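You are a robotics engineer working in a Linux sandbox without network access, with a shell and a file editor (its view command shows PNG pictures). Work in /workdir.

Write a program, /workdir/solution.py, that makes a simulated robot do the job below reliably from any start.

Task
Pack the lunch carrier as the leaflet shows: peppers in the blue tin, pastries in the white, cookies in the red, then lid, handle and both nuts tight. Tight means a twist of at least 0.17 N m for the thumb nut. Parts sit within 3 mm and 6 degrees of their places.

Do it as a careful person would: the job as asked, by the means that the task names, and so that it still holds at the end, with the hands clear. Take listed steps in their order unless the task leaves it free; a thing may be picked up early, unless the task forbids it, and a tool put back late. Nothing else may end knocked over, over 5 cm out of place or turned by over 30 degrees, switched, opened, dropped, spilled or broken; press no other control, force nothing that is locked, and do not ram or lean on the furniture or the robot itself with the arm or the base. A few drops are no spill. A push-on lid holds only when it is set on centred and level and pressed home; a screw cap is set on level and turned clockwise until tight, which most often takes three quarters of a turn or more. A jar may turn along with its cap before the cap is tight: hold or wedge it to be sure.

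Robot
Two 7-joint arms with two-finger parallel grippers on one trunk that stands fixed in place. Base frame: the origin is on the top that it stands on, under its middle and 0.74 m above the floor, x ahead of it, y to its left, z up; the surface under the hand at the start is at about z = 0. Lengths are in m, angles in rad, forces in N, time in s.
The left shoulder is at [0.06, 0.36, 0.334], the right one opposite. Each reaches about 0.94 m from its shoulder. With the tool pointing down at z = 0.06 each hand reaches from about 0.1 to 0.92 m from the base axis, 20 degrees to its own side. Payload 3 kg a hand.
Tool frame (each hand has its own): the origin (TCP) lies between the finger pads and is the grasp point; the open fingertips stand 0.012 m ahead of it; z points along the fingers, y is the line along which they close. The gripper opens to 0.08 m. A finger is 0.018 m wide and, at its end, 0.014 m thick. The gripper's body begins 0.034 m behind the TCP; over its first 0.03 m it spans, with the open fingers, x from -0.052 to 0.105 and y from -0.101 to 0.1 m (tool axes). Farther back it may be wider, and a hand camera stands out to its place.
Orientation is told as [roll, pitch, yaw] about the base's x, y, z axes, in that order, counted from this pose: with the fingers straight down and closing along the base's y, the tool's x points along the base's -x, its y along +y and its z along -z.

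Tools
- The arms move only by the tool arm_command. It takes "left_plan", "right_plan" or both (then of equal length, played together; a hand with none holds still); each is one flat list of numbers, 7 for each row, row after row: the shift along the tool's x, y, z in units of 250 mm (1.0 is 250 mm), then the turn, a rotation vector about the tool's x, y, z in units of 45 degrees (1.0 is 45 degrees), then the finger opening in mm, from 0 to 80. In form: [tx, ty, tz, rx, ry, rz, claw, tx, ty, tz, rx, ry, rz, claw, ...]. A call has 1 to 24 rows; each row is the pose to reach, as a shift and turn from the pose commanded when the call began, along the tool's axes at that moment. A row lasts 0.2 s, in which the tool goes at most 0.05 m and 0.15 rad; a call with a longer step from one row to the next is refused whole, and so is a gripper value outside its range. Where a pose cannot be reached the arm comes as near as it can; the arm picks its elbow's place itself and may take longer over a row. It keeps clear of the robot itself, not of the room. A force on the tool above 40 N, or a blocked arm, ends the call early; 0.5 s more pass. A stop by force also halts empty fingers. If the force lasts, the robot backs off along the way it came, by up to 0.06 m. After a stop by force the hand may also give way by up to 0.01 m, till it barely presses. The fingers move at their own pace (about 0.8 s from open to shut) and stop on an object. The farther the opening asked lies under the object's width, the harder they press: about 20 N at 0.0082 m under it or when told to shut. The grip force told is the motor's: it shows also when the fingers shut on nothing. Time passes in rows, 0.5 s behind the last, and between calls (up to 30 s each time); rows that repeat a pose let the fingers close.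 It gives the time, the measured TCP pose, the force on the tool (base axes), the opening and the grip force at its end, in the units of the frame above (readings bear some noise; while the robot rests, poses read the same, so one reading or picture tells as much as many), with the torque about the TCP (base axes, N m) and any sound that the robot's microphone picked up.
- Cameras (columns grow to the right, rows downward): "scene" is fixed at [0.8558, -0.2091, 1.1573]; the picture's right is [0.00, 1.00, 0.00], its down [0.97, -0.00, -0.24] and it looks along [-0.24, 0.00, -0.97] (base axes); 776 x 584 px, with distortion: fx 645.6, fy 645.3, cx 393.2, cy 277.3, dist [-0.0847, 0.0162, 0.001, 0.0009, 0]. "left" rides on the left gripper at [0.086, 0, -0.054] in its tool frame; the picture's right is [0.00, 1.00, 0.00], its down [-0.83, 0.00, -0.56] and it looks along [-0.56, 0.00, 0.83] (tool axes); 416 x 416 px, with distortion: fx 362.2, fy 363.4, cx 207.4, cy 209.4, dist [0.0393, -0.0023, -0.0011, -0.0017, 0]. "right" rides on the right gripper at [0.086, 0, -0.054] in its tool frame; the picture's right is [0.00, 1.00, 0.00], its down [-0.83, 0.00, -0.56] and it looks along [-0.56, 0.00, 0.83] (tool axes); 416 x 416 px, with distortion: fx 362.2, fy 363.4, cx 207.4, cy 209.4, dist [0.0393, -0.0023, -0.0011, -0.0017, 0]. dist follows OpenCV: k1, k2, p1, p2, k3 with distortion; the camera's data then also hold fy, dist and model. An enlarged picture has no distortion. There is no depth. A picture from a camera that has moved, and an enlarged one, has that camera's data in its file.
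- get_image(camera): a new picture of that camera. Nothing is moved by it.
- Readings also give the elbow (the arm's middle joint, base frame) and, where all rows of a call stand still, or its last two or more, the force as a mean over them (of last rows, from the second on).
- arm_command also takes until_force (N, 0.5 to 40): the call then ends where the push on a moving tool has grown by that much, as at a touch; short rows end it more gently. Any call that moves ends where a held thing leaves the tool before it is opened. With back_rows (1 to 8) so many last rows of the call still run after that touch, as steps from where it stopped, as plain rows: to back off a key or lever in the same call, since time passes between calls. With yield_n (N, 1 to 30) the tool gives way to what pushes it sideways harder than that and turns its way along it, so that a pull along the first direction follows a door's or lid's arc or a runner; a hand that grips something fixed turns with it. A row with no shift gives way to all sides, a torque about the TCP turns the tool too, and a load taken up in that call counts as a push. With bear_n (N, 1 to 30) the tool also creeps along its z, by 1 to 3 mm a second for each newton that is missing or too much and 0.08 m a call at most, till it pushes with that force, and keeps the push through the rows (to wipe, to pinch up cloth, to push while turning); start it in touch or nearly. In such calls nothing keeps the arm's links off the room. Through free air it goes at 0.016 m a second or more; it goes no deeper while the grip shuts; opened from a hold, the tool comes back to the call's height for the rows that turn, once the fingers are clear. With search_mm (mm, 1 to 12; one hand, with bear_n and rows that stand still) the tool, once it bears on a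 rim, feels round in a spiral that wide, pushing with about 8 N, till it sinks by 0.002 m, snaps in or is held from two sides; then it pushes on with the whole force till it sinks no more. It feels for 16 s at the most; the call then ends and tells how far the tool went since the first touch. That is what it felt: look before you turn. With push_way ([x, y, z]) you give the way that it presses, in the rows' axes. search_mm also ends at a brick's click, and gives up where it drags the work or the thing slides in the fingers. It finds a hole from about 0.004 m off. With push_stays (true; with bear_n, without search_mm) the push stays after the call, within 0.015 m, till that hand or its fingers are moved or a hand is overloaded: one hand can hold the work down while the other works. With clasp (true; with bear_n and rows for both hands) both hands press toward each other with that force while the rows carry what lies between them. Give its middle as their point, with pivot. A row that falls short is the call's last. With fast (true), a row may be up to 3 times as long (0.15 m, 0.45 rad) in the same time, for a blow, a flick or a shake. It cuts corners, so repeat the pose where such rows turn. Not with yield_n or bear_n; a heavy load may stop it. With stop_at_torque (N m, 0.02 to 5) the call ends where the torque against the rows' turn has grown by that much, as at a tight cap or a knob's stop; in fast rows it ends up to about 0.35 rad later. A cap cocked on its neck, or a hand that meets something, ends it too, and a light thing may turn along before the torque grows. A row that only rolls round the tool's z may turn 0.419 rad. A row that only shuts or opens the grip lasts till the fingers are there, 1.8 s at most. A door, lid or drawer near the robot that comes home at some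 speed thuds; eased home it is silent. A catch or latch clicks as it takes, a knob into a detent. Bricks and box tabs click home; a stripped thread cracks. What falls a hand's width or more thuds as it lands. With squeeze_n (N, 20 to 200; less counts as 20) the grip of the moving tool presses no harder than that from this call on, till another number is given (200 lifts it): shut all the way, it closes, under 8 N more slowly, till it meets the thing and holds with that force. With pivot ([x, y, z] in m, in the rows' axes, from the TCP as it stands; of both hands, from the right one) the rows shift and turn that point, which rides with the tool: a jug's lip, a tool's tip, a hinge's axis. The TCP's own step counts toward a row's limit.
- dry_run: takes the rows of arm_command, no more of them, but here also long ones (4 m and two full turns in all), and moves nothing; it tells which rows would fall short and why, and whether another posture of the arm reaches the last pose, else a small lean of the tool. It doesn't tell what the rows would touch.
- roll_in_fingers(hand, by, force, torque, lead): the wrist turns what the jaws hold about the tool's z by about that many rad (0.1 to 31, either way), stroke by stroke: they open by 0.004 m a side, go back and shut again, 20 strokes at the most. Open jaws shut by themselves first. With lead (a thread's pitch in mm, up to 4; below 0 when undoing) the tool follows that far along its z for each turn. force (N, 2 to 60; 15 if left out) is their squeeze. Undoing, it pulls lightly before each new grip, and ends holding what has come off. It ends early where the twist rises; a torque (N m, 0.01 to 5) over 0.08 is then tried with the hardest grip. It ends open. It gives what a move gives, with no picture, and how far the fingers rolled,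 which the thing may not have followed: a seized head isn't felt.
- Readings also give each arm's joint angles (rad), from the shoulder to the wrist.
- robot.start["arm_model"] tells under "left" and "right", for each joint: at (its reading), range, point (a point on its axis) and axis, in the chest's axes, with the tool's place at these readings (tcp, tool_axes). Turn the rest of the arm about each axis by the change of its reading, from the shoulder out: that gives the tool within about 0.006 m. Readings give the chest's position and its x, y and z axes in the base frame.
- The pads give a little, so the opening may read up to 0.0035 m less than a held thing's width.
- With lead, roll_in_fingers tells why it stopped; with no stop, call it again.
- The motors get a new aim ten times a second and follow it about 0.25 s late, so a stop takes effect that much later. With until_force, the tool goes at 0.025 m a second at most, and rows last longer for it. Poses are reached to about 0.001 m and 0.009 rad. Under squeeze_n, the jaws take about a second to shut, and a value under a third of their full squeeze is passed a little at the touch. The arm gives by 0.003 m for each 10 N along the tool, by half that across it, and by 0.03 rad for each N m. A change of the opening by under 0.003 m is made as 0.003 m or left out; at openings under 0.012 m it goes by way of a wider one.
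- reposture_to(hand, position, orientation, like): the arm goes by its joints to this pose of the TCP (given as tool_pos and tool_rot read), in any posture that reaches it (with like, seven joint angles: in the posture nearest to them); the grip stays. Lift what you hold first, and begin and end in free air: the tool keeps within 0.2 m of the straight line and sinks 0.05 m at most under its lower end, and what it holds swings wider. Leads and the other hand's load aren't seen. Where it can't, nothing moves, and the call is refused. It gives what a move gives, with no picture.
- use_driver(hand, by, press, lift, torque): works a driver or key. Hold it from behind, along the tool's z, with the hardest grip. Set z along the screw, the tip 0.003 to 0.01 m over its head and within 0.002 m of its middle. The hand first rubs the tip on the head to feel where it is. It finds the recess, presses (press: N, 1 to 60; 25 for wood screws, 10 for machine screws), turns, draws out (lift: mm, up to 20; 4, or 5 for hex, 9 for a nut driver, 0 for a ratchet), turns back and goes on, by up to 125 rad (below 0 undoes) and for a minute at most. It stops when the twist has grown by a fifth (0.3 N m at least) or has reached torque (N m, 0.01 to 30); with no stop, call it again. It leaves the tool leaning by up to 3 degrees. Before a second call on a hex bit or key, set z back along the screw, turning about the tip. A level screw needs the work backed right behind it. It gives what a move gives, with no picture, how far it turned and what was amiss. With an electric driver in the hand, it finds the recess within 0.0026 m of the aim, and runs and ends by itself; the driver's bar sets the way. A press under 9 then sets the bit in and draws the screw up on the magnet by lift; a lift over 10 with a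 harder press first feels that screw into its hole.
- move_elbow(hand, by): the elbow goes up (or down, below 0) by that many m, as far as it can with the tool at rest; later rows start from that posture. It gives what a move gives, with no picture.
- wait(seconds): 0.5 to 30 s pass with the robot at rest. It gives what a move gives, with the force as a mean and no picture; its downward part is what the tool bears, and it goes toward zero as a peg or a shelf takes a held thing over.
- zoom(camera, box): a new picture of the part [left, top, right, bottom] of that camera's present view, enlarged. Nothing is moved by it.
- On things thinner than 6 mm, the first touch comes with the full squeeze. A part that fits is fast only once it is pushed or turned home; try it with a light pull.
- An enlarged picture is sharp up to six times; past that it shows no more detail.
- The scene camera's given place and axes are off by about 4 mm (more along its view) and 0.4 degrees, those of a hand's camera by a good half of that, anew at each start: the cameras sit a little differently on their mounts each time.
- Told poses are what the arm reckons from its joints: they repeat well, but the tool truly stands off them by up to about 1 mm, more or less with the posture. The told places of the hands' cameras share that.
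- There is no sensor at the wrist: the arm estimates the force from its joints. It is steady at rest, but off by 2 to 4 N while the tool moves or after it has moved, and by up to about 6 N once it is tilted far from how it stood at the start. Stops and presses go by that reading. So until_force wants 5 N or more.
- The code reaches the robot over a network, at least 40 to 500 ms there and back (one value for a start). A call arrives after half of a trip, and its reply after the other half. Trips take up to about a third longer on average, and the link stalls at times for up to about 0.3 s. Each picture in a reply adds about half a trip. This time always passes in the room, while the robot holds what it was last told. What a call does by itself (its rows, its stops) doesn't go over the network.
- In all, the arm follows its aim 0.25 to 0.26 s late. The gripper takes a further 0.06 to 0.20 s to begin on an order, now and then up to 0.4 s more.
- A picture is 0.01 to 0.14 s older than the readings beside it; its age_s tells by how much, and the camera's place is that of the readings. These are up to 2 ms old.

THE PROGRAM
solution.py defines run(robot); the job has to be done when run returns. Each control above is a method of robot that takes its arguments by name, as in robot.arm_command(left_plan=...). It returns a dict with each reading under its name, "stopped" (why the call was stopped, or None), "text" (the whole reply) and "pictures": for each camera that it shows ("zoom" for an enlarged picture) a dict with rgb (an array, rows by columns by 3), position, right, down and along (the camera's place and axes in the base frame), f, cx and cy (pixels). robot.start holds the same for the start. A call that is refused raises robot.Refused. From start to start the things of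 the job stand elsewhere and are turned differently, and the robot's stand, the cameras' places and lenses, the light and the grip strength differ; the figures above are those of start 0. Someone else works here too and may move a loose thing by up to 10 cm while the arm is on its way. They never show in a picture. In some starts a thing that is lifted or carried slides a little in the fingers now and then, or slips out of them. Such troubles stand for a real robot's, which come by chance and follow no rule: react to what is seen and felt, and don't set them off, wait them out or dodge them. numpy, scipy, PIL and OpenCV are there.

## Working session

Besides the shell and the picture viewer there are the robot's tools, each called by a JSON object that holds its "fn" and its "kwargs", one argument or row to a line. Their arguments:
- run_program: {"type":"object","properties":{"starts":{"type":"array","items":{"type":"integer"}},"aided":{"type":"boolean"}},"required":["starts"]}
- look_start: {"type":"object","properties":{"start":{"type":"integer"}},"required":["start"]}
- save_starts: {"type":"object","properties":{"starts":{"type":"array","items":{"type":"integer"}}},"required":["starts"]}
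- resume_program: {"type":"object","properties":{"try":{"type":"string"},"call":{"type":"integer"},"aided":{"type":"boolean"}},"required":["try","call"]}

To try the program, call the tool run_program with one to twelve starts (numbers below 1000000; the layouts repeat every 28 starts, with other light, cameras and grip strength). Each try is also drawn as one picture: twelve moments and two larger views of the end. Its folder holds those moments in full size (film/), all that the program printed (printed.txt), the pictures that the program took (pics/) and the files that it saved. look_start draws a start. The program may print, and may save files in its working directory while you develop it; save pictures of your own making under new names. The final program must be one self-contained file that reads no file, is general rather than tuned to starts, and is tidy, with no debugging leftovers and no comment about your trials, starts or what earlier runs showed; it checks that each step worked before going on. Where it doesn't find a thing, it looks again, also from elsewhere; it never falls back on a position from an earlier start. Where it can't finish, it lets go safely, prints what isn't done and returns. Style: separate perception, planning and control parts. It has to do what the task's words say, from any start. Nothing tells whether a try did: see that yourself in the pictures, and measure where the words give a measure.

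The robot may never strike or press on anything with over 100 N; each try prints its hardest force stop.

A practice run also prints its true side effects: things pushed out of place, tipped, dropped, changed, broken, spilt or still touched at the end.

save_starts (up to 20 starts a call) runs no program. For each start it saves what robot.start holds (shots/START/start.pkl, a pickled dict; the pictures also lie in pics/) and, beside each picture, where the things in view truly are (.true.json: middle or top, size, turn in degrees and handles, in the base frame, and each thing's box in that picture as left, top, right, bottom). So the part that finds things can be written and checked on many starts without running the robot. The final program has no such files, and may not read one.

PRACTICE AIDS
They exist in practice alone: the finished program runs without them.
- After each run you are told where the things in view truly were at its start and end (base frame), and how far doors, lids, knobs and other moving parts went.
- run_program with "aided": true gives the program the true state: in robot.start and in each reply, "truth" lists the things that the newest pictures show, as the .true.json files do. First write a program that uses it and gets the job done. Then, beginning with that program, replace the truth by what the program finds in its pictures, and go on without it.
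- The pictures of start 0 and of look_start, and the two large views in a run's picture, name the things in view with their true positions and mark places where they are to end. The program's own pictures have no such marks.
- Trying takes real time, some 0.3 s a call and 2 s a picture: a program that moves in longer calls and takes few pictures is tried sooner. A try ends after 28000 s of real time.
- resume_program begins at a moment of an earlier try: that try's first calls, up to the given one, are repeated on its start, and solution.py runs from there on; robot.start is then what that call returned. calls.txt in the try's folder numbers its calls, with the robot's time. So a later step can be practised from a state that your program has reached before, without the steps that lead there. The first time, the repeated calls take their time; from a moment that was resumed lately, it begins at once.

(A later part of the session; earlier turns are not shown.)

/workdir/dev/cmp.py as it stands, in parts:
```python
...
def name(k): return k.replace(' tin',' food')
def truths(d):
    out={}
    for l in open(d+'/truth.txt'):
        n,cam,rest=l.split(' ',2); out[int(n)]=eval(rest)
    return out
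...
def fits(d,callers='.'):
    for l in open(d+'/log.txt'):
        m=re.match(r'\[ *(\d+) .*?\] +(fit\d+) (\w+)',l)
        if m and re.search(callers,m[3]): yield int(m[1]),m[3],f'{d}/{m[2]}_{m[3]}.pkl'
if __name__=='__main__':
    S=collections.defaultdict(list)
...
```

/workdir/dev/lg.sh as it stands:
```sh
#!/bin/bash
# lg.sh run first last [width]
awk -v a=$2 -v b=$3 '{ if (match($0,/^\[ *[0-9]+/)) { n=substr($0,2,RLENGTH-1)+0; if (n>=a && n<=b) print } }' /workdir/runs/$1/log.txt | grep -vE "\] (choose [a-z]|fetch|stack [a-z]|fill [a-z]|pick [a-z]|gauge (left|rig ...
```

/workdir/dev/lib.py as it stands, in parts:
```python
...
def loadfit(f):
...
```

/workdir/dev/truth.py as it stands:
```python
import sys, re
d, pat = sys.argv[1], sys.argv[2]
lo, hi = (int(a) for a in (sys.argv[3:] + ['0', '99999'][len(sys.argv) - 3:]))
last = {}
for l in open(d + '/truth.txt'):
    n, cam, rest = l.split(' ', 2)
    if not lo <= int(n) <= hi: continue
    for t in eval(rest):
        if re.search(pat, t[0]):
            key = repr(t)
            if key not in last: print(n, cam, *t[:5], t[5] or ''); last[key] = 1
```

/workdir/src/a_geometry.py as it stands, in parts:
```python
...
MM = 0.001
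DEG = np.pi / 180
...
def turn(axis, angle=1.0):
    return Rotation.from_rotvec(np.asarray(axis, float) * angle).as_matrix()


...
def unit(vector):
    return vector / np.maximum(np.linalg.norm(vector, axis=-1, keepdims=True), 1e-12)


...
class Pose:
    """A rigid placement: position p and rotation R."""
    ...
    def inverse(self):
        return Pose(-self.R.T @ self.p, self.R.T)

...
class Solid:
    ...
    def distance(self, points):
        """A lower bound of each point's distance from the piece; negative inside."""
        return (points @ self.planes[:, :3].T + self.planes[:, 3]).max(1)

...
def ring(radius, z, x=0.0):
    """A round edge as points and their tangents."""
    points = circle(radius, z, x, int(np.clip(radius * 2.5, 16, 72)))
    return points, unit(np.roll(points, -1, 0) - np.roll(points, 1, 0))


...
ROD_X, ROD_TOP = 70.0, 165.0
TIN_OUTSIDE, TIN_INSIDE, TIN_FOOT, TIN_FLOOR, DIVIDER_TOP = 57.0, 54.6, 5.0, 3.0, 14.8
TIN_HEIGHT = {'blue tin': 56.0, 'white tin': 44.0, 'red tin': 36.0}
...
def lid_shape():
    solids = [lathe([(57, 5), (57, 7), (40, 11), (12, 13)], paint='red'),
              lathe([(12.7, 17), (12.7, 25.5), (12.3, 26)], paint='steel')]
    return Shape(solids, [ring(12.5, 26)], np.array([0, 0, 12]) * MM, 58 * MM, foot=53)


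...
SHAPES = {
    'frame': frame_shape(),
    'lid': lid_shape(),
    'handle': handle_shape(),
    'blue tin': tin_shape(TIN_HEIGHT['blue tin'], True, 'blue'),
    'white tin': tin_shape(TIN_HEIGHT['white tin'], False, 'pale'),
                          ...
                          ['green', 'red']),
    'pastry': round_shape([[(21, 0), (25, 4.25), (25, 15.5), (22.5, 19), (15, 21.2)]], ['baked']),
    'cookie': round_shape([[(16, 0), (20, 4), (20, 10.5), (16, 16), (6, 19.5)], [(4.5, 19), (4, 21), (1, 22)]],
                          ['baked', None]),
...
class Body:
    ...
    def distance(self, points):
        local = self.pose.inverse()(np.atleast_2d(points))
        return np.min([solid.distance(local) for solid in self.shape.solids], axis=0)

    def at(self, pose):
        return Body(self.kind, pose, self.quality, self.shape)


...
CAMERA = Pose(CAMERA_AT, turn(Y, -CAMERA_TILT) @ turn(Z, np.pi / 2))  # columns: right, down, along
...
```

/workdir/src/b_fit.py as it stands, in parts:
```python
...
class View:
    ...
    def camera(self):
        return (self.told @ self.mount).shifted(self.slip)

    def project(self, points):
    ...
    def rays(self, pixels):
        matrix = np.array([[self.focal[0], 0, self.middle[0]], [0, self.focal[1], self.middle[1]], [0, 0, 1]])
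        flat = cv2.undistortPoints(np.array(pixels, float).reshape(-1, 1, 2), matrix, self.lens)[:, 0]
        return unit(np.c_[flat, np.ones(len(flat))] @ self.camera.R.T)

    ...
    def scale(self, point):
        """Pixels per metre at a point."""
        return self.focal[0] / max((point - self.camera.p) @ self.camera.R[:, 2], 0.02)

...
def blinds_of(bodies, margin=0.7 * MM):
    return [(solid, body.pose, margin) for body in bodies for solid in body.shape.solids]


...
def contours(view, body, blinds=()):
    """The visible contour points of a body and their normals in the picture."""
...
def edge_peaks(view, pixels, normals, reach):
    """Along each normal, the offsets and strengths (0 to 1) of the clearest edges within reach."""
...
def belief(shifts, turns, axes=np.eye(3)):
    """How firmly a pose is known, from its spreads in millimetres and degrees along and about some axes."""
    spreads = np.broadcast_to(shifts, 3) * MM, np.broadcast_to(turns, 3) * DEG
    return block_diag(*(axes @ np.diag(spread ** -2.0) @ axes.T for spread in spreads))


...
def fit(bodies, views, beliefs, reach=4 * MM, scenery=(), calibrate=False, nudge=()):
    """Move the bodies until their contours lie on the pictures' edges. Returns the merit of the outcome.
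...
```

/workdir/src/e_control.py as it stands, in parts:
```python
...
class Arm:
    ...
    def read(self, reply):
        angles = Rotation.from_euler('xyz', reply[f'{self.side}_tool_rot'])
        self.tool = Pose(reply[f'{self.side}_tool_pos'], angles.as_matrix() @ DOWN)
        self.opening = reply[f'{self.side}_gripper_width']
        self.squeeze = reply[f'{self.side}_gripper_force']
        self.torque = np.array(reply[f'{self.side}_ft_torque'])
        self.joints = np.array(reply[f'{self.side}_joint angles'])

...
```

```bash
cd /workdir && python3 - <<'E'
import cv2, numpy as np
r='runs/018_start26/'
a=cv2.imread(r+'fit039_gauge.jpg'); b=cv2.imread(r+'fit040_confirm.jpg'); c=cv2.imread(r+'fit038_check_load.jpg'); d=cv2.imread(r+'fit037_pick.jpg'); e=cv2.imread(r+'fit036_confirm.jpg')
cv2.imwrite('v/a.png',cv2.resize(np.vstack([np.hstack([d,c,e]),np.hstack([a,b])]),None,fx=0.7,fy=0.7,interpolation=cv2.INTER_AREA))
E
dev/lg.sh 018_start26 173 184 150 | grep arm; python3 dev/truth.py runs/018_start26 "pastry" 180 204
```

```text
[ 173 321.3] arm {R: 3, U: 6.0} r [548.4 79.3 28.6] h150.2 F[0.3 1.2 0.3] Tz-0.02 w63.3/0.1 
[ 174 322.5] arm {R: 1, sq: 20} r [548.3 79.3 28.7] h150.2 F[0.5 0.6 0.7] Tz-0.02 w46.5/2.6 
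[ 175 323.0] arm {R: 2} r [548.3 79.4 29.7] h150.2 F[0.8 0.9 0.8] Tz-0.02 w46.2/1.5 stopped in row 1 (right hand): the held thing left the tool; 
[ 176 324.0] arm {R: 2} r [548.4 79.3 53.7] h150.2 F[ 0.4 1.2 -0.5] Tz-0.23 w46.2/1.5 
[ 178 328.9] arm {R: 19, L: 19} l [591.9 58.8 363.8] h-120.1 F[-1.3 0.4 -0.6] Tz0.0 w52.8/0.0 r [ 460.3 -190.2 202. ] h91.6 F[ 0.5 1.6 -0.5] Tz-0.22 w
[ 181 335.5] arm {R: 6, U: 6.0} r [ 460. -190.2 90.9] h90.8 F[0.5 2.5 1. ] Tz-0.25 w46.2/1.7 
[ 182 336.5] arm {R: 1} r [ 459.9 -190.2 90.9] h90.8 F[0.5 2.5 1.3] Tz-0.24 w53.0/0.0 
[ 183 337.7] arm {R: 3} r [ 460.1 -189.4 218.7] h90.8 F[ 0.9 1.5 -1. ] Tz-0.1 w53.0/0.0 
180 right coiled pastry [0.462, -0.141, 0.071] 83.0 0 [0.06, 0.081] 
180 right coiled pastry [0.461, -0.199, 0.193] 31.0 8 [0.177, 0.208] 
184 right coiled pastry [0.461, -0.199, 0.08] 24.0 31 [0.053, 0.106] 
202 left coiled pastry [0.461, -0.196, 0.071] 28.0 0 [0.06, 0.081] 
```

View /workdir/v/a.png

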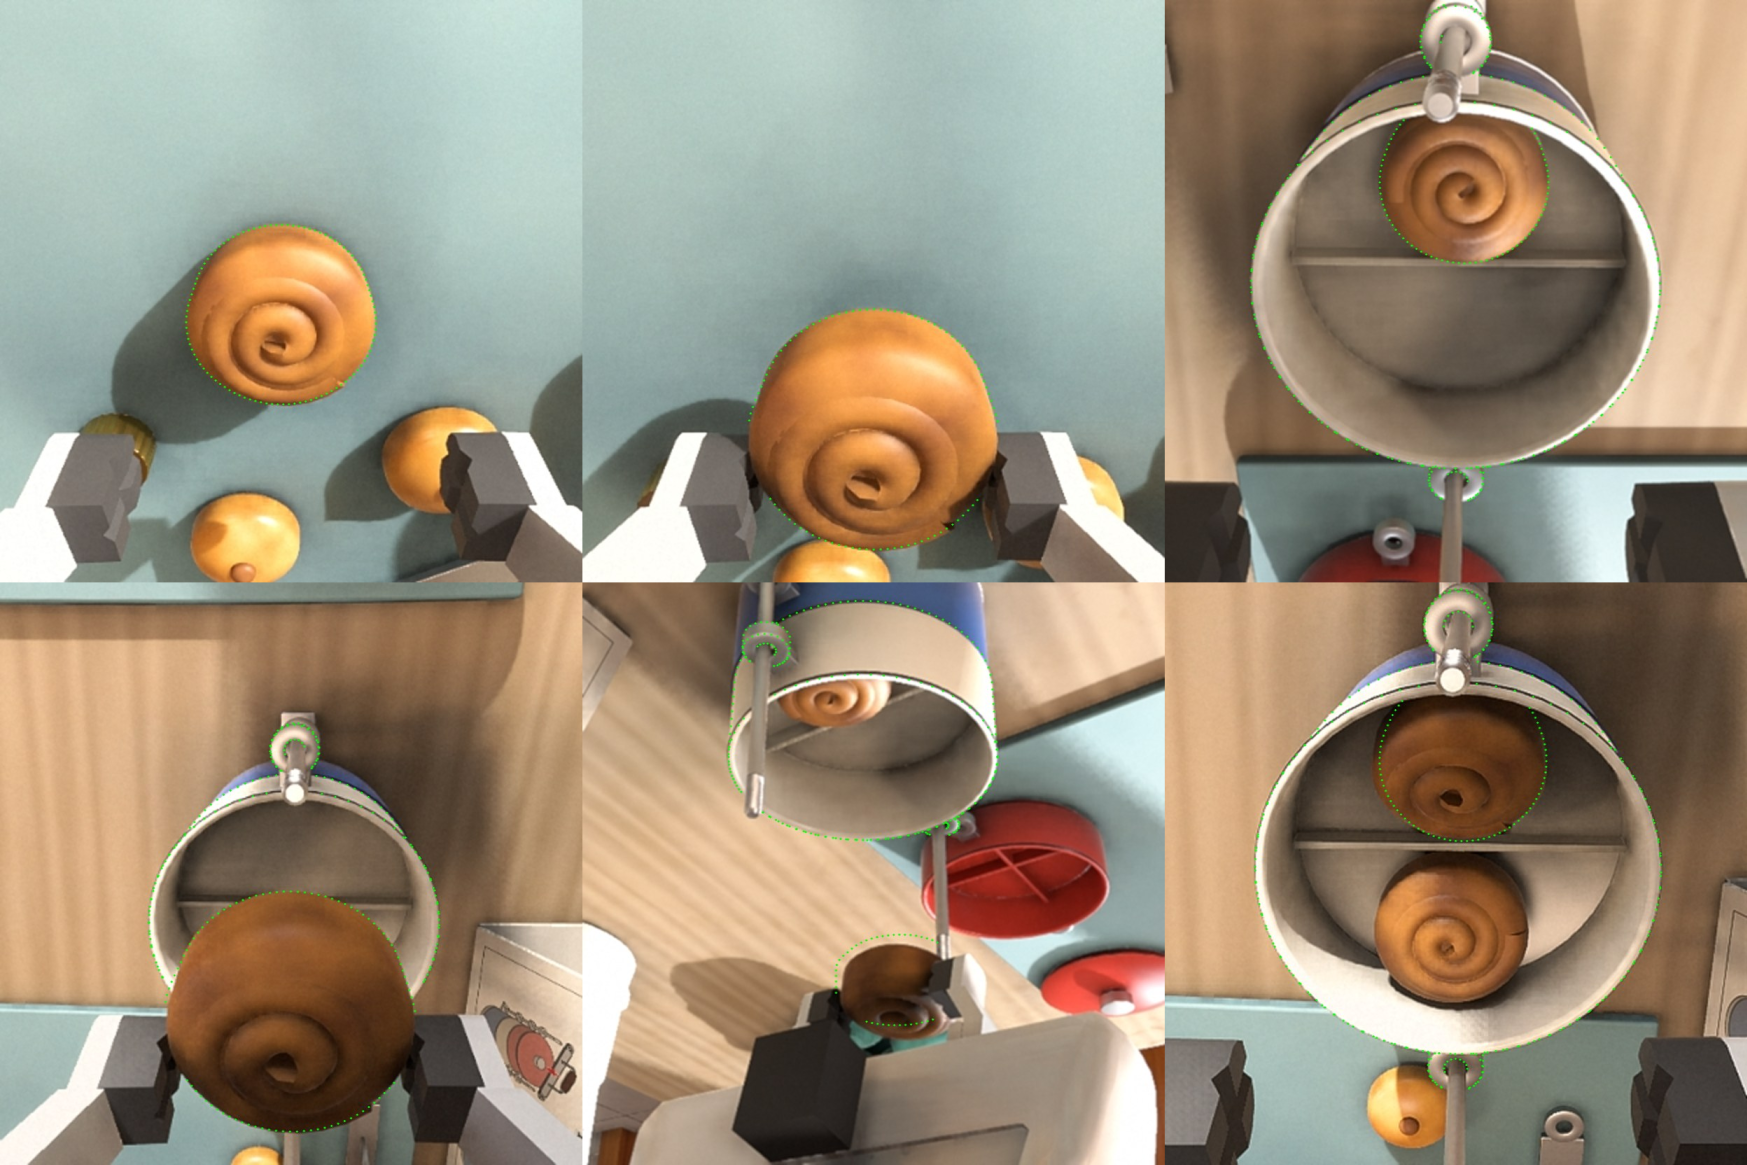

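```bash
cd /workdir && cat > dev/shape.py <<'E'
exec(open('/workdir/dev/cmp.py').read().split("if __name__")[0])
np.set_printoptions(precision=2, suppress=True)
kind=sys.argv[1]; dirs=sys.argv[2:]
KN=np.arange(-90,91,22.5)
data=[]
for d in dirs:
    T=truths(d)
    for n,c,f in fits(d,'pick|check_load|gauge|confirm'):
        D=loadfit(f); b=D['after'][0]
        if b.kind!=kind: continue
        ts=[t for t in T.get(n,[])+T.get(n-1,[]) if name(kind) in t[0] and np.linalg.norm(t[1]-b.centre)<0.015]
        if not ts: continue
        t=ts[0]
        if t[3]>(1 if c!='gauge' else 5): continue
        R=b.pose.R if t[3]>1 else turn(Z,b.pose.yaw)
        if t[3]>1: R=(D['views'][0].told@CAMERA.inverse()).R; R=None
        if R is None: continue
        zb=t[4][0]
        b=b.at(Pose((t[1][0],t[1][1],zb),R))
        for v in D['views']:
            others=blinds_of(D['scenery'] or [])+blinds_of(D['after'][1:])
            bb=b.at(b.pose); fit([bb],[v],[belief(0.8,0.01)],2.5*MM,(D['scenery'] or [])+D['after'][1:])
            P,N=contours(v,bb,others)
            if len(P)<15: continue
            px=v.project(P); sc=v.scale(bb.centre)
            off,st=edge_peaks(v,px,N,max(3,1.5*MM*sc)); off,st=off[:,0],st[:,0]
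            r0=v.rays(px); r1=v.rays(px+N); n3=unit(r1-r0)
            dist=np.linalg.norm(P-v.camera.p,axis=1); mm=off*np.linalg.norm(r1-r0,axis=1)*dist/MM
            loc=bb.pose.inverse()(P)
            which=np.argmin([np.abs(s.distance(loc)) for s in bb.shape.solids],axis=0)
            for k,s in enumerate(bb.shape.solids):
                m=(which==k)&(st>0.5)
                sg=np.sign(((P-bb.pose(s.middle))*n3).sum(1))
                nn=n3*sg[:,None]; res=mm*sg+nn@((bb.pose.p-v.slip-b.pose.p)/MM)
                data.append((len(data)//len(bb.shape.solids),k,nn[m],res[m],c))
V=max(x[0] for x in data)+1; S=len(SHAPES[kind].solids)
rows=[];ys=[]
for vi,k,nn,res,c in data:
    th=np.degrees(np.arcsin(nn[:,2]))
    A=np.zeros((len(th),S*len(KN)+3*V))
    for j in range(len(KN)): A[:,k*len(KN)+j]=np.interp(th,KN,np.eye(len(KN))[j])
    A[:,S*len(KN)+3*vi:S*len(KN)+3*vi+3]=nn
    rows.append(A); ys.append(res)
A=np.vstack(rows); y=np.concatenate(ys); w=np.ones(len(y))
pr=np.r_[np.full(S*len(KN),1/2.0**2),np.full(3*V,1/0.8**2)]
for it in range(6):
    x=np.linalg.solve(A.T@(A*w[:,None])/1.0+np.diag(pr),A.T@(w*y)); r=y-A@x; w=1/(1+(r/0.4)**2)
print(kind,V,'views rms',np.sqrt(np.median(r**2)).round(2)); print('knots',KN)
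for k,s in enumerate(SHAPES[kind].solids):
    prof=np.c_[np.hypot(s.points[:,0],s.points[:,1]),s.points[:,2]]/MM
    h=np.array([(prof@[np.cos(a),np.sin(a)]).max() for a in KN*DEG])
    print(' solid',k,'count',A[:,k*len(KN):(k+1)*len(KN)].sum(0).round()); print('   now ',h); print('   corr',x[k*len(KN):(k+1)*len(KN)])
E
for k in pastry cookie pepper lid; do python3 dev/shape.py $k runs/018_start{26,20,10,0}; done
```

```text
pastry 17 views rms 0.13
knots [-90.  -67.5 -45.  -22.5   0.   22.5  45.   67.5  90. ]
 solid 0 count [  0.   0.  35. 321. 477. 364. 210.  23.   0.]
   now  [ 0.    8.04 14.85 21.47 25.   29.03 29.34 26.16 21.2 ]
   corr [ 0.    0.   -0.19 -1.21 -0.58  0.47  1.3  -0.82  0.  ]
cookie 36 views rms 0.14
knots [-90.  -67.5 -45.  -22.5   0.   22.5  45.   67.5  90. ]
 solid 0 count [  0.  13. 226. 539. 553. 586. 511. 131.   0.]
   now  [ 0.    6.12 11.31 16.95 20.   22.5  22.63 20.91 19.5 ]
   corr [ 0.   -1.27 -0.39 -0.17 -0.15 -0.04 -0.03 -0.99  0.  ]
 solid 1 count [  0.  18. 101. 152. 129. 166. 101.  29.   0.]
   now  [-19.   -15.83 -10.25  -3.11   4.5   11.73  17.68  20.93  22.  ]
   corr [ 0.   -0.41 -0.32 -0.14 -0.07  0.08  0.16  0.78  0.01]
pepper 73 views rms 0.17
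knots [-90.  -67.5 -45.  -22.5   0.   22.5  45.   67.5  90. ]
 solid 0 count [   0.  117.  540. 1707. 2466. 1574.  776.  264.   10.]
   now  [ 0.    4.21  8.63 14.52 19.6  28.71 37.3  40.21 37.  ]
   corr [ 0.   -1.19  0.01 -0.17 -0.14 -0.04 -0.24  0.01 -0.31]
 solid 1 count [  0.   0.   0.   0.   5. 398. 546. 140.  12.]
   now  [-37.   -28.98 -16.55  -1.59  13.6   26.72  36.77  41.55  41.4 ]
   corr [ 0.    0.    0.    0.   -0.64 -0.08 -0.01 -0.39  0.92]
lid 20 views rms 0.14
knots [-90.  -67.5 -45.  -22.5   0.   22.5  45.   67.5  90. ]
 solid 0 count [  0.  68. 205. 250. 240. 155. 275. 147.   0.]
   now  [-5.   17.19 36.77 50.75 57.   55.34 45.25 28.28 13.  ]
   corr [ 0.    1.72 -1.58 -0.95  0.04  0.62  1.15  1.38  0.  ]
 solid 1 count [  0. 104. 257. 131. 140.  84. 240. 175.   0.]
   now  [-17.   -10.85  -3.04   5.23  12.7   21.49  27.08  28.73  26.  ]
   corr [ 0.   -0.28 -0.2   0.01  0.37  0.61  0.83  0.78  0.  ]
```

```bash
cd /workdir && python3 - <<'E'
f='src/a_geometry.py'; s=open(f).read()
s=s.replace("57.0, 54.6, 5.0, 3.0, 14.8","57.0, 54.6, 6.0, 6.0, 15.0")
s=s.replace("[(57, 5), (57, 7), (40, 11), (12, 13)]","[(57, 6.3), (57, 8.3), (40, 12.4), (12, 14.3)]")
s=s.replace("[(12.7, 17), (12.7, 25.5), (12.3, 26)]","[(13, 17.3), (13, 25.8), (12.6, 26.3)]").replace("[ring(12.5, 26)]","[ring(12.8, 26.2)]")
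s=s.replace("[[(21, 0), (25, 4.25), (25, 15.5), (22.5, 19), (15, 21.2)]]","[[(20.7, 0), (22.8, 2), (24.4, 6), (24.5, 17.5), (23.3, 19.8), (18, 21.2)]]")
s=s.replace("[(16, 0), (20, 4), (20, 10.5), (16, 16), (6, 19.5)]","[(14, 0), (17.8, 2.2), (19.85, 4.3), (19.85, 10.7), (16, 16), (6, 19.3)]")
open(f,'w').write(s)
E
for k in pastry lid "red tin" "white tin" handle; do python3 dev/shape.py "$k" runs/018_start{26,20,10,0} | grep -v "now\|knots" | head -5; done
```

```text
pastry 17 views rms 0.13
 solid 0 count [  0.   0.  30. 329. 485. 369. 219.  20.   0.]
   corr [ 0.    0.   -0.35 -0.03 -0.06  0.17  0.02 -0.98  0.  ]
lid 20 views rms 0.14
 solid 0 count [  0.  88. 215. 256. 255. 185. 382. 218.   0.]
   corr [ 0.   -2.11 -0.48 -0.55  0.01  0.09  0.24  0.01  0.  ]
 solid 1 count [  0. 105. 262. 130. 136.  85. 237. 173.   0.]
   corr [ 0.   -0.04 -0.19 -0.15  0.09  0.26  0.52  0.39  0.  ]
red tin 20 views rms 0.19
 solid 0 count [  0. 103. 310. 373. 525. 370. 499. 235.   1.]
   corr [ 0.    0.63 -0.38 -0.41 -0.13 -0.02 -0.07 -0.18  0.23]
 solid 1 count [0. 0. 0. 0. 0. 0. 0. 0. 0.]
   corr [0. 0. 0. 0. 0. 0. 0. 0. 0.]
white tin 20 views rms 0.16
 solid 0 count [  0. 104. 422. 395. 448. 198. 379. 214.   2.]
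   corr [ 0.   -0.31 -0.27 -0.31  0.23  0.34  0.49  0.9   1.18]
 solid 1 count [0. 0. 0. 0. 0. 0. 0. 0. 0.]
   corr [0. 0. 0. 0. 0. 0. 0. 0. 0.]
handle 20 views rms 0.18
 solid 0 count [  0.   4. 285. 177. 438. 175. 271.  18.   0.]
   corr [ 0.   -0.24 -0.95 -0.37  0.04  0.24  0.35  0.61  0.  ]
 solid 1 count [  0.  29. 143. 146. 241. 117. 147.  23.   0.]
   corr [ 0.   -0.71 -0.56 -0.23  0.15  0.46  0.56  1.04 -0.02]
```

```bash
cd /workdir; wc -l src/*.py dev/*.py
```

```text
   358 src/a_geometry.py
   216 src/b_fit.py
   292 src/c_find.py
   336 src/d_plan.py
   385 src/e_control.py
   176 src/f_job.py
    73 dev/base.py
    10 dev/build.py
    33 dev/cmp.py
    18 dev/e1.py
    22 dev/e2.py
    20 dev/e3.py
    36 dev/e4.py
    14 dev/e5.py
    41 dev/lib.py
    63 dev/mock.py
    12 dev/mont.py
    52 dev/shape.py
     9 dev/t1.py
    23 dev/t10.py
    16 dev/t11.py
     8 dev/t12.py
    13 dev/t13.py
    29 dev/t2.py
   105 dev/t3.py
    22 dev/t4.py
    14 dev/t5.py
    25 dev/t6.py
     9 dev/t6b.py
    24 dev/t7.py
    23 dev/t8.py
    20 dev/t9.py
    11 dev/truth.py
   119 dev/wrap.py
   126 dev/x1.py
    94 dev/x2.py
    67 dev/x3.py
    56 dev/x4.py
    12 dev/x5.py
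  2982 total
```

```bash
cd /workdir; cat src/a_geometry.py
```

```text
"""Pack the lunch carrier in the order that its leaflet shows.

The file has five parts: geometry (poses and the shapes of the parts and of the hand), perception
(pictures to poses), planning (poses to grips), control (grips to arm commands) and the job itself.
Lengths are in metres and angles in radians; the tables of shapes are written in millimetres.
"""
import itertools
from dataclasses import dataclass
from functools import cached_property, lru_cache

import cv2
import numpy as np
from scipy.linalg import block_diag
from scipy.spatial import ConvexHull
from scipy.spatial.transform import Rotation

# ======================================================================================================
# Geometry
# ======================================================================================================

MM = 0.001
DEG = np.pi / 180
X, Y, Z = np.eye(3)
DOWN = np.diag([-1.0, 1.0, -1.0])  # the tool's axes with the fingers straight down


def turn(axis, angle=1.0):
    return Rotation.from_rotvec(np.asarray(axis, float) * angle).as_matrix()


def turn_vector(rotation):
    return Rotation.from_matrix(rotation).as_rotvec()


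def unit(vector):
    return vector / np.maximum(np.linalg.norm(vector, axis=-1, keepdims=True), 1e-12)


def wrap(angle, period=2 * np.pi):
    return (angle + period / 2) % period - period / 2


def angle_between(a, b):
    return float(np.arccos(np.clip(unit(a) @ unit(b), -1, 1)))


def shortest_turn(a, b):
    """The rotation that takes direction a to direction b."""
    axis = np.cross(a, b)
    return turn(unit(axis) if np.linalg.norm(axis) > 1e-9 else X, angle_between(a, b))


class Pose:
    """A rigid placement: position p and rotation R."""

    def __init__(self, p=(0.0, 0.0, 0.0), R=None):
        self.p = np.array(p, float)
        self.R = np.eye(3) if R is None else np.array(R, float)

    def __matmul__(self, other):
        return Pose(self.p + self.R @ other.p, self.R @ other.R)

    def __call__(self, points):
        return np.asarray(points) @ self.R.T + self.p

    def inverse(self):
        return Pose(-self.R.T @ self.p, self.R.T)

    def shifted(self, shift):
        return Pose(self.p + shift, self.R)

    def raised(self, height):
        return self.shifted(Z * height)

    def turned(self, rotation):
        return Pose(self.p, rotation @ self.R)

    def spun(self, angle):
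        """Turned about its own z."""
        return Pose(self.p, self.R @ turn(Z, angle))

    def toward(self, other, share):
        swing = turn_vector(self.R.T @ other.R)
        return Pose(self.p + share * (other.p - self.p), self.R @ turn(swing, share))

    def gap(self, other):
        """Distance and angle to another pose."""
        return np.linalg.norm(other.p - self.p), np.linalg.norm(turn_vector(self.R.T @ other.R))

    def levelled(self, z):
        """Standing flat at a height."""
        return Pose((*self.p[:2], z), turn(Z, self.yaw))

    @property
    def yaw(self):
        return float(np.arctan2(self.R[1, 0] - self.R[0, 1], self.R[0, 0] + self.R[1, 1]))

    @property
    def tilt(self):
        return angle_between(self.R[:, 2], Z)


def circle(radius, z, x=0.0, count=48):
    a = np.linspace(0, 2 * np.pi, count, endpoint=False)
    return np.c_[x + radius * np.cos(a), radius * np.sin(a), np.full(count, float(z))] * MM


class Solid:
    """A convex piece. With a floor it is a cup, open at its top: what lies inside is seen through the opening."""

    def __init__(self, points, coarse=None, floor=None, drawn=True, paint=None):
        self.points = np.asarray(points)
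        planes = ConvexHull(self.points if coarse is None else coarse).equations
        self.planes = np.unique(planes.round(5), axis=0)
        self.middle = (self.points.min(0) + self.points.max(0)) / 2
        self.radius = np.linalg.norm(self.points - self.middle, axis=1).max()
        self.floor, self.drawn, self.paint = floor, drawn, paint

    def distance(self, points):
        """A lower bound of each point's distance from the piece; negative inside."""
        return (points @ self.planes[:, :3].T + self.planes[:, 3]).max(1)

    @cached_property
    def skin(self):
        """Points all over the surface; of a cup, round the inside of its rim too and not over its opening."""
        spacing = 4 * MM if self.radius < 0.15 else 12 * MM
        spans = [np.linspace(a, b, int((b - a) / spacing) + 2) for a, b in zip(self.points.min(0), self.points.max(0))]
        grid = np.stack(np.meshgrid(*spans), -1).reshape(-1, 3)
        heights = grid @ self.planes[:, :3].T + self.planes[:, 3]
        depth = heights.max(1, keepdims=True)
        points = (grid - depth * self.planes[heights.argmax(1), :3])[np.abs(depth[:, 0]) < spacing / 2]
        points = np.vstack([points, self.points[::1 + len(self.points) // 100]])
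        if self.floor is not None:
            rim = circle(TIN_INSIDE, self.points[:, 2].max() / MM, count=120)
            points = np.vstack([points[np.hypot(points[:, 0], points[:, 1]) > TIN_INSIDE * MM], rim])
        return points

    def hides(self, points, eye, margin):
        """Which points are hidden from the eye by the piece, grown by the margin."""
        rays = unit(eye - points)
        near = np.linalg.norm(np.cross(self.middle - points, rays), axis=1) < self.radius + abs(margin)
        hidden = np.zeros(len(points), bool)
        if near.any():
            height = points[near] @ self.planes[:, :3].T + self.planes[:, 3] - margin
            rate = rays[near] @ self.planes[:, :3].T
            reach = -height / np.where(np.abs(rate) < 1e-9, 1e-9, rate)
            enter = np.where(rate < -1e-9, reach, 0.0).max(1)
            exits = np.where(rate >= -1e-9, reach, np.inf)
            leave = np.minimum(exits.min(1), np.linalg.norm(eye - points[near], axis=1))
            through = enter < leave
            if self.floor is not None:
                by_the_top = self.planes[exits.argmin(1), 2] > 0.99
                rim = points[near] + rays[near] * leave[:, None]
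                in_opening = np.hypot(rim[:, 0], rim[:, 1]) < TIN_INSIDE * MM
                through &= ~(by_the_top & in_opening & (np.hypot(points[near, 0], points[near, 1]) < TIN_OUTSIDE * MM))
            hidden[near] = through
        return hidden


def lathe(profile, x=0.0, **options):
    """A convex solid of revolution from (radius, z) pairs."""
    facets = 32 if max(r for r, _ in profile) > 40 else 16
    return Solid(np.vstack([circle(r, z, x, 64) for r, z in profile]),
                 np.vstack([circle(r, z, x, facets) for r, z in profile]), **options)


def corners(xs, ys, zs):
    return np.array(list(itertools.product(xs, ys, zs)), float) * MM


def ring(radius, z, x=0.0):
    """A round edge as points and their tangents."""
    points = circle(radius, z, x, int(np.clip(radius * 2.5, 16, 72)))
    return points, unit(np.roll(points, -1, 0) - np.roll(points, 1, 0))


def line(start, end, count):
    start, end = np.array(start) * MM, np.array(end) * MM
    shares = (np.arange(count)[:, None] + 0.5) / count
    return start + shares * (end - start), np.tile(unit(end - start), (count, 1))


@dataclass
class Shape:
    """What a part looks like: convex pieces, whose outlines show, and sharp edges."""
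    solids: list
    edges: list
    centre: np.ndarray
    radius: float
    round: bool = True
    foot: float = 0.0  # the radius, in millimetres, of a base that is not drawn

    @cached_property
    def skin(self):
        return np.vstack([solid.skin for solid in self.solids])


ROD_X, ROD_TOP = 70.0, 165.0
TIN_OUTSIDE, TIN_INSIDE, TIN_FOOT, TIN_FLOOR, DIVIDER_TOP = 57.0, 54.6, 6.0, 6.0, 15.0
TIN_HEIGHT = {'blue tin': 56.0, 'white tin': 44.0, 'red tin': 36.0}
LUG_TOP, LUG_BOTTOM = 10.0, 16.0  # below the tin's rim
MAT_TOP = 8.0
SIDES = (-1, 1)


def tin_shape(height, crossed, paint):
    solids = [lathe([(TIN_OUTSIDE, TIN_FOOT), (TIN_OUTSIDE, height - 0.2)], floor=TIN_FLOOR, paint=paint),
              Solid(corners((-1.4, 1.4), (-53, 53), (TIN_FLOOR, DIVIDER_TOP)), drawn=False)]
    if crossed:
        solids.append(Solid(corners((-53, 53), (-1.4, 1.4), (TIN_FLOOR, DIVIDER_TOP)), drawn=False))
    edges = [ring(TIN_OUTSIDE, height - 0.2)]
    for side in SIDES:
        solids.append(lathe([(9, height - LUG_BOTTOM), (9, height - LUG_TOP)], side * ROD_X))
        edges += [ring(radius, height - LUG_TOP, side * ROD_X) for radius in (3.8, 8.8)]
    return Shape(solids, edges, np.array([0, 0, height - 10]) * MM, 80 * MM, round=False, foot=53)


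def frame_shape():
    solids = [lathe([(57, 0), (57, 9.3)], floor=4.5, paint='pale')]
    for side in SIDES:
        solids.append(Solid(corners((side * 56, side * 79.5), (-8.75, 8.75), (0, 4))))
        solids.append(lathe([(3, 8), (3, ROD_TOP - 1.5), (2, ROD_TOP)], side * ROD_X))
    return Shape(solids, [ring(57, 9.3)], np.array([0, 0, 75]) * MM, 115 * MM, round=False)


def lid_shape():
    solids = [lathe([(57, 6.3), (57, 8.3), (40, 12.4), (12, 14.3)], paint='red'),
              lathe([(13, 17.3), (13, 25.8), (12.6, 26.3)], paint='steel')]
    return Shape(solids, [ring(12.8, 26.2)], np.array([0, 0, 12]) * MM, 58 * MM, foot=53)


def handle_shape():
    grip = np.vstack([circle(r, x, count=16) for r, x in ((6, -25.7), (7.75, -13), (7.75, 13), (6, 25.7))])
    solids = [Solid(corners((-63.5, 63.5), (-10, 10), (0, 3.8)), paint='steel'),
              Solid(grip @ turn(Y, np.pi / 2).T + Z * 36.2 * MM, paint='wood')]
    edges = []
    for side in SIDES:
        solids.append(lathe([(9, 0), (9, 3.8)], side * ROD_X))
        solids.append(lathe([(2, 4), (2, 32)], side * 34))
        edges.append(ring(3.7, 3.8, side * ROD_X))
    return Shape(solids, edges, np.array([0, 0, 14]) * MM, 80 * MM, round=False)


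def round_shape(profiles, paints, edges=()):
    solids = [lathe(profile, paint=paint) for profile, paint in zip(profiles, paints)]
    top = max(z for profile in profiles for _, z in profile)
    radius = max(np.hypot(r, z - top / 2) for profile in profiles for r, z in profile)
    return Shape(solids, [ring(r, z) for r, z in edges], Z * top / 2 * MM, radius * MM)


def mat_shape(depth, width):
    solid = Solid(corners((-depth / 2, depth / 2), (-width / 2, width / 2), (0, MAT_TOP)), paint='pale')
    return Shape([solid], [], solid.middle, solid.radius, round=False)


def leaflet_shape():
    """A tent card, with the origin at the middle of its front foot."""
    tent = Solid(np.vstack([corners((0, -226), (-215, 215), (0,)), corners((-113,), (-215, 215), (300,))]),
                 drawn=False, paint='paper')
    edges = [line((0, -215, 0), (0, 215, 0), 60)] + [line((0, 215 * side, 0), (-57, 215 * side, 150), 20) for side in SIDES]
    return Shape([tent], edges, np.array([-25, 0, 20]) * MM, tent.radius, round=False)


SHAPES = {
    'frame': frame_shape(),
    'lid': lid_shape(),
    'handle': handle_shape(),
    'blue tin': tin_shape(TIN_HEIGHT['blue tin'], True, 'blue'),
    'white tin': tin_shape(TIN_HEIGHT['white tin'], False, 'pale'),
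    'red tin': tin_shape(TIN_HEIGHT['red tin'], True, 'red'),
    'pepper': round_shape([[(11, 0), (18.2, 6), (19.6, 27), (15.75, 37)], [(13.6, 37), (12, 40), (4, 41.4)]],
                          ['green', 'red']),
    'pastry': round_shape([[(20.7, 0), (22.8, 2), (24.4, 6), (24.5, 17.5), (23.3, 19.8), (18, 21.2)]], ['baked']),
    'cookie': round_shape([[(14, 0), (17.8, 2.2), (19.85, 4.3), (19.85, 10.7), (16, 16), (6, 19.3)], [(4.5, 19), (4, 21), (1, 22)]],
                          ['baked', None]),
    'nut': round_shape([[(12.3, 0), (12.3, 12)]], ['brass'], [(12.2, 12), (3.2, 12)]),
    'food mat': mat_shape(300, 330),
    'tin mat': mat_shape(300, 370),
    'leaflet': leaflet_shape(),
}
FIXTURES = ('food mat', 'tin mat', 'leaflet')
FALLEN_TILT = {'pepper': 86 * DEG, 'handle': 94 * DEG}  # how the parts that can fall over come to lie
PARTS = {'blue tin': 1, 'pepper': 4, 'white tin': 1, 'pastry': 2, 'red tin': 1, 'cookie': 4, 'lid': 1, 'handle': 1, 'nut': 2}


@dataclass(eq=False)
class Body:
    """A part at a pose."""
    kind: str
    pose: Pose
    quality: float = 0.0
    shape: Shape = None

    def __post_init__(self):
        self.shape = self.shape or SHAPES[self.kind]

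    @property
    def centre(self):
        return self.pose(self.shape.centre)

    @property
    def skin(self):
        return self.pose(self.shape.skin)

    @property
    def fallen(self):
        return self.pose.tilt > 50 * DEG

    def distance(self, points):
        local = self.pose.inverse()(np.atleast_2d(points))
        return np.min([solid.distance(local) for solid in self.shape.solids], axis=0)

    def at(self, pose):
        return Body(self.kind, pose, self.quality, self.shape)


# The hand in its tool frame: z along the fingers, y along their travel.
FINGER_TIP = 12 * MM
CAMERA_AT = np.array([86, 0, -54]) * MM
CAMERA_TILT = np.arctan2(0.563, 0.8264)
CAMERA = Pose(CAMERA_AT, turn(Y, -CAMERA_TILT) @ turn(Z, np.pi / 2))  # columns: right, down, along
FINGER = [Solid(corners((-9, 9), (0, 14.5), (12, -6))),
          Solid(np.vstack([corners((-9.5, 9.5), (4, 15.5), (-5,)), corners((-10.5, 10.5), (8, 22), (-16,)),
                           corners((-10.5, 10.5), (10, 27.5), (-26, -34))]))]
CAMERA_HOUSING = Solid(CAMERA(corners((-14, 14), (-14, 14), (-27, -1))))
HAND = [
    Solid(np.vstack([corners((-19, 19), (-102, 102), (-34,)), corners((-21, 21), (-102, 102), (-106,)),
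                     corners((-32, 32), (-18, 18), (-92, -106))])),
    Solid(corners((-53, -28), (-17, 17), (-41, -78))),
    Solid(np.vstack([corners((28,), (-6, 6), (-85, -98)), corners((90,), (-6, 6), (-60, -73))])),
    lathe([(45, -106), (45, -165), (52, -190), (52, -290)]),
    Solid(corners((-26, 26), (-102, 102), (-106, -148))),
    CAMERA_HOUSING,
]
WRIST_BACK, WRIST_OFFSET = 207 * MM, 88 * MM  # the forearm's end: behind the TCP, and off the tool's axis
UPPER_ARM, FOREARM = 0.327, 0.393
LINK_BALL = np.vstack([circle(60 * np.sin(a), -60 * np.cos(a), count=24) for a in np.linspace(0.1, np.pi / 2, 6)])


def elbow_between(shoulder, wrist):
    """Where the elbow is when it points up."""
    span = min(np.linalg.norm(wrist - shoulder), UPPER_ARM + FOREARM)
    along, way = (span ** 2 + UPPER_ARM ** 2 - FOREARM ** 2) / (2 * span), unit(wrist - shoulder)
    return shoulder + along * way + np.sqrt(max(UPPER_ARM ** 2 - along ** 2, 0)) * unit(Z - way[2] * way)


def hand_pieces(tool, opening):
    """The hand's convex pieces, each with its pose."""
    places = [tool @ Pose(side * opening / 2 * Y, np.diag([side, side, 1.0])) for side in SIDES]
    return list(itertools.product(FINGER, places)) + [(piece, tool) for piece in HAND]


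@lru_cache(maxsize=32)
def hand_skin(opening):
    """Points all over the hand, in its tool frame."""
    return np.vstack([pose(piece.skin) for piece, pose in hand_pieces(Pose(), opening)])
```

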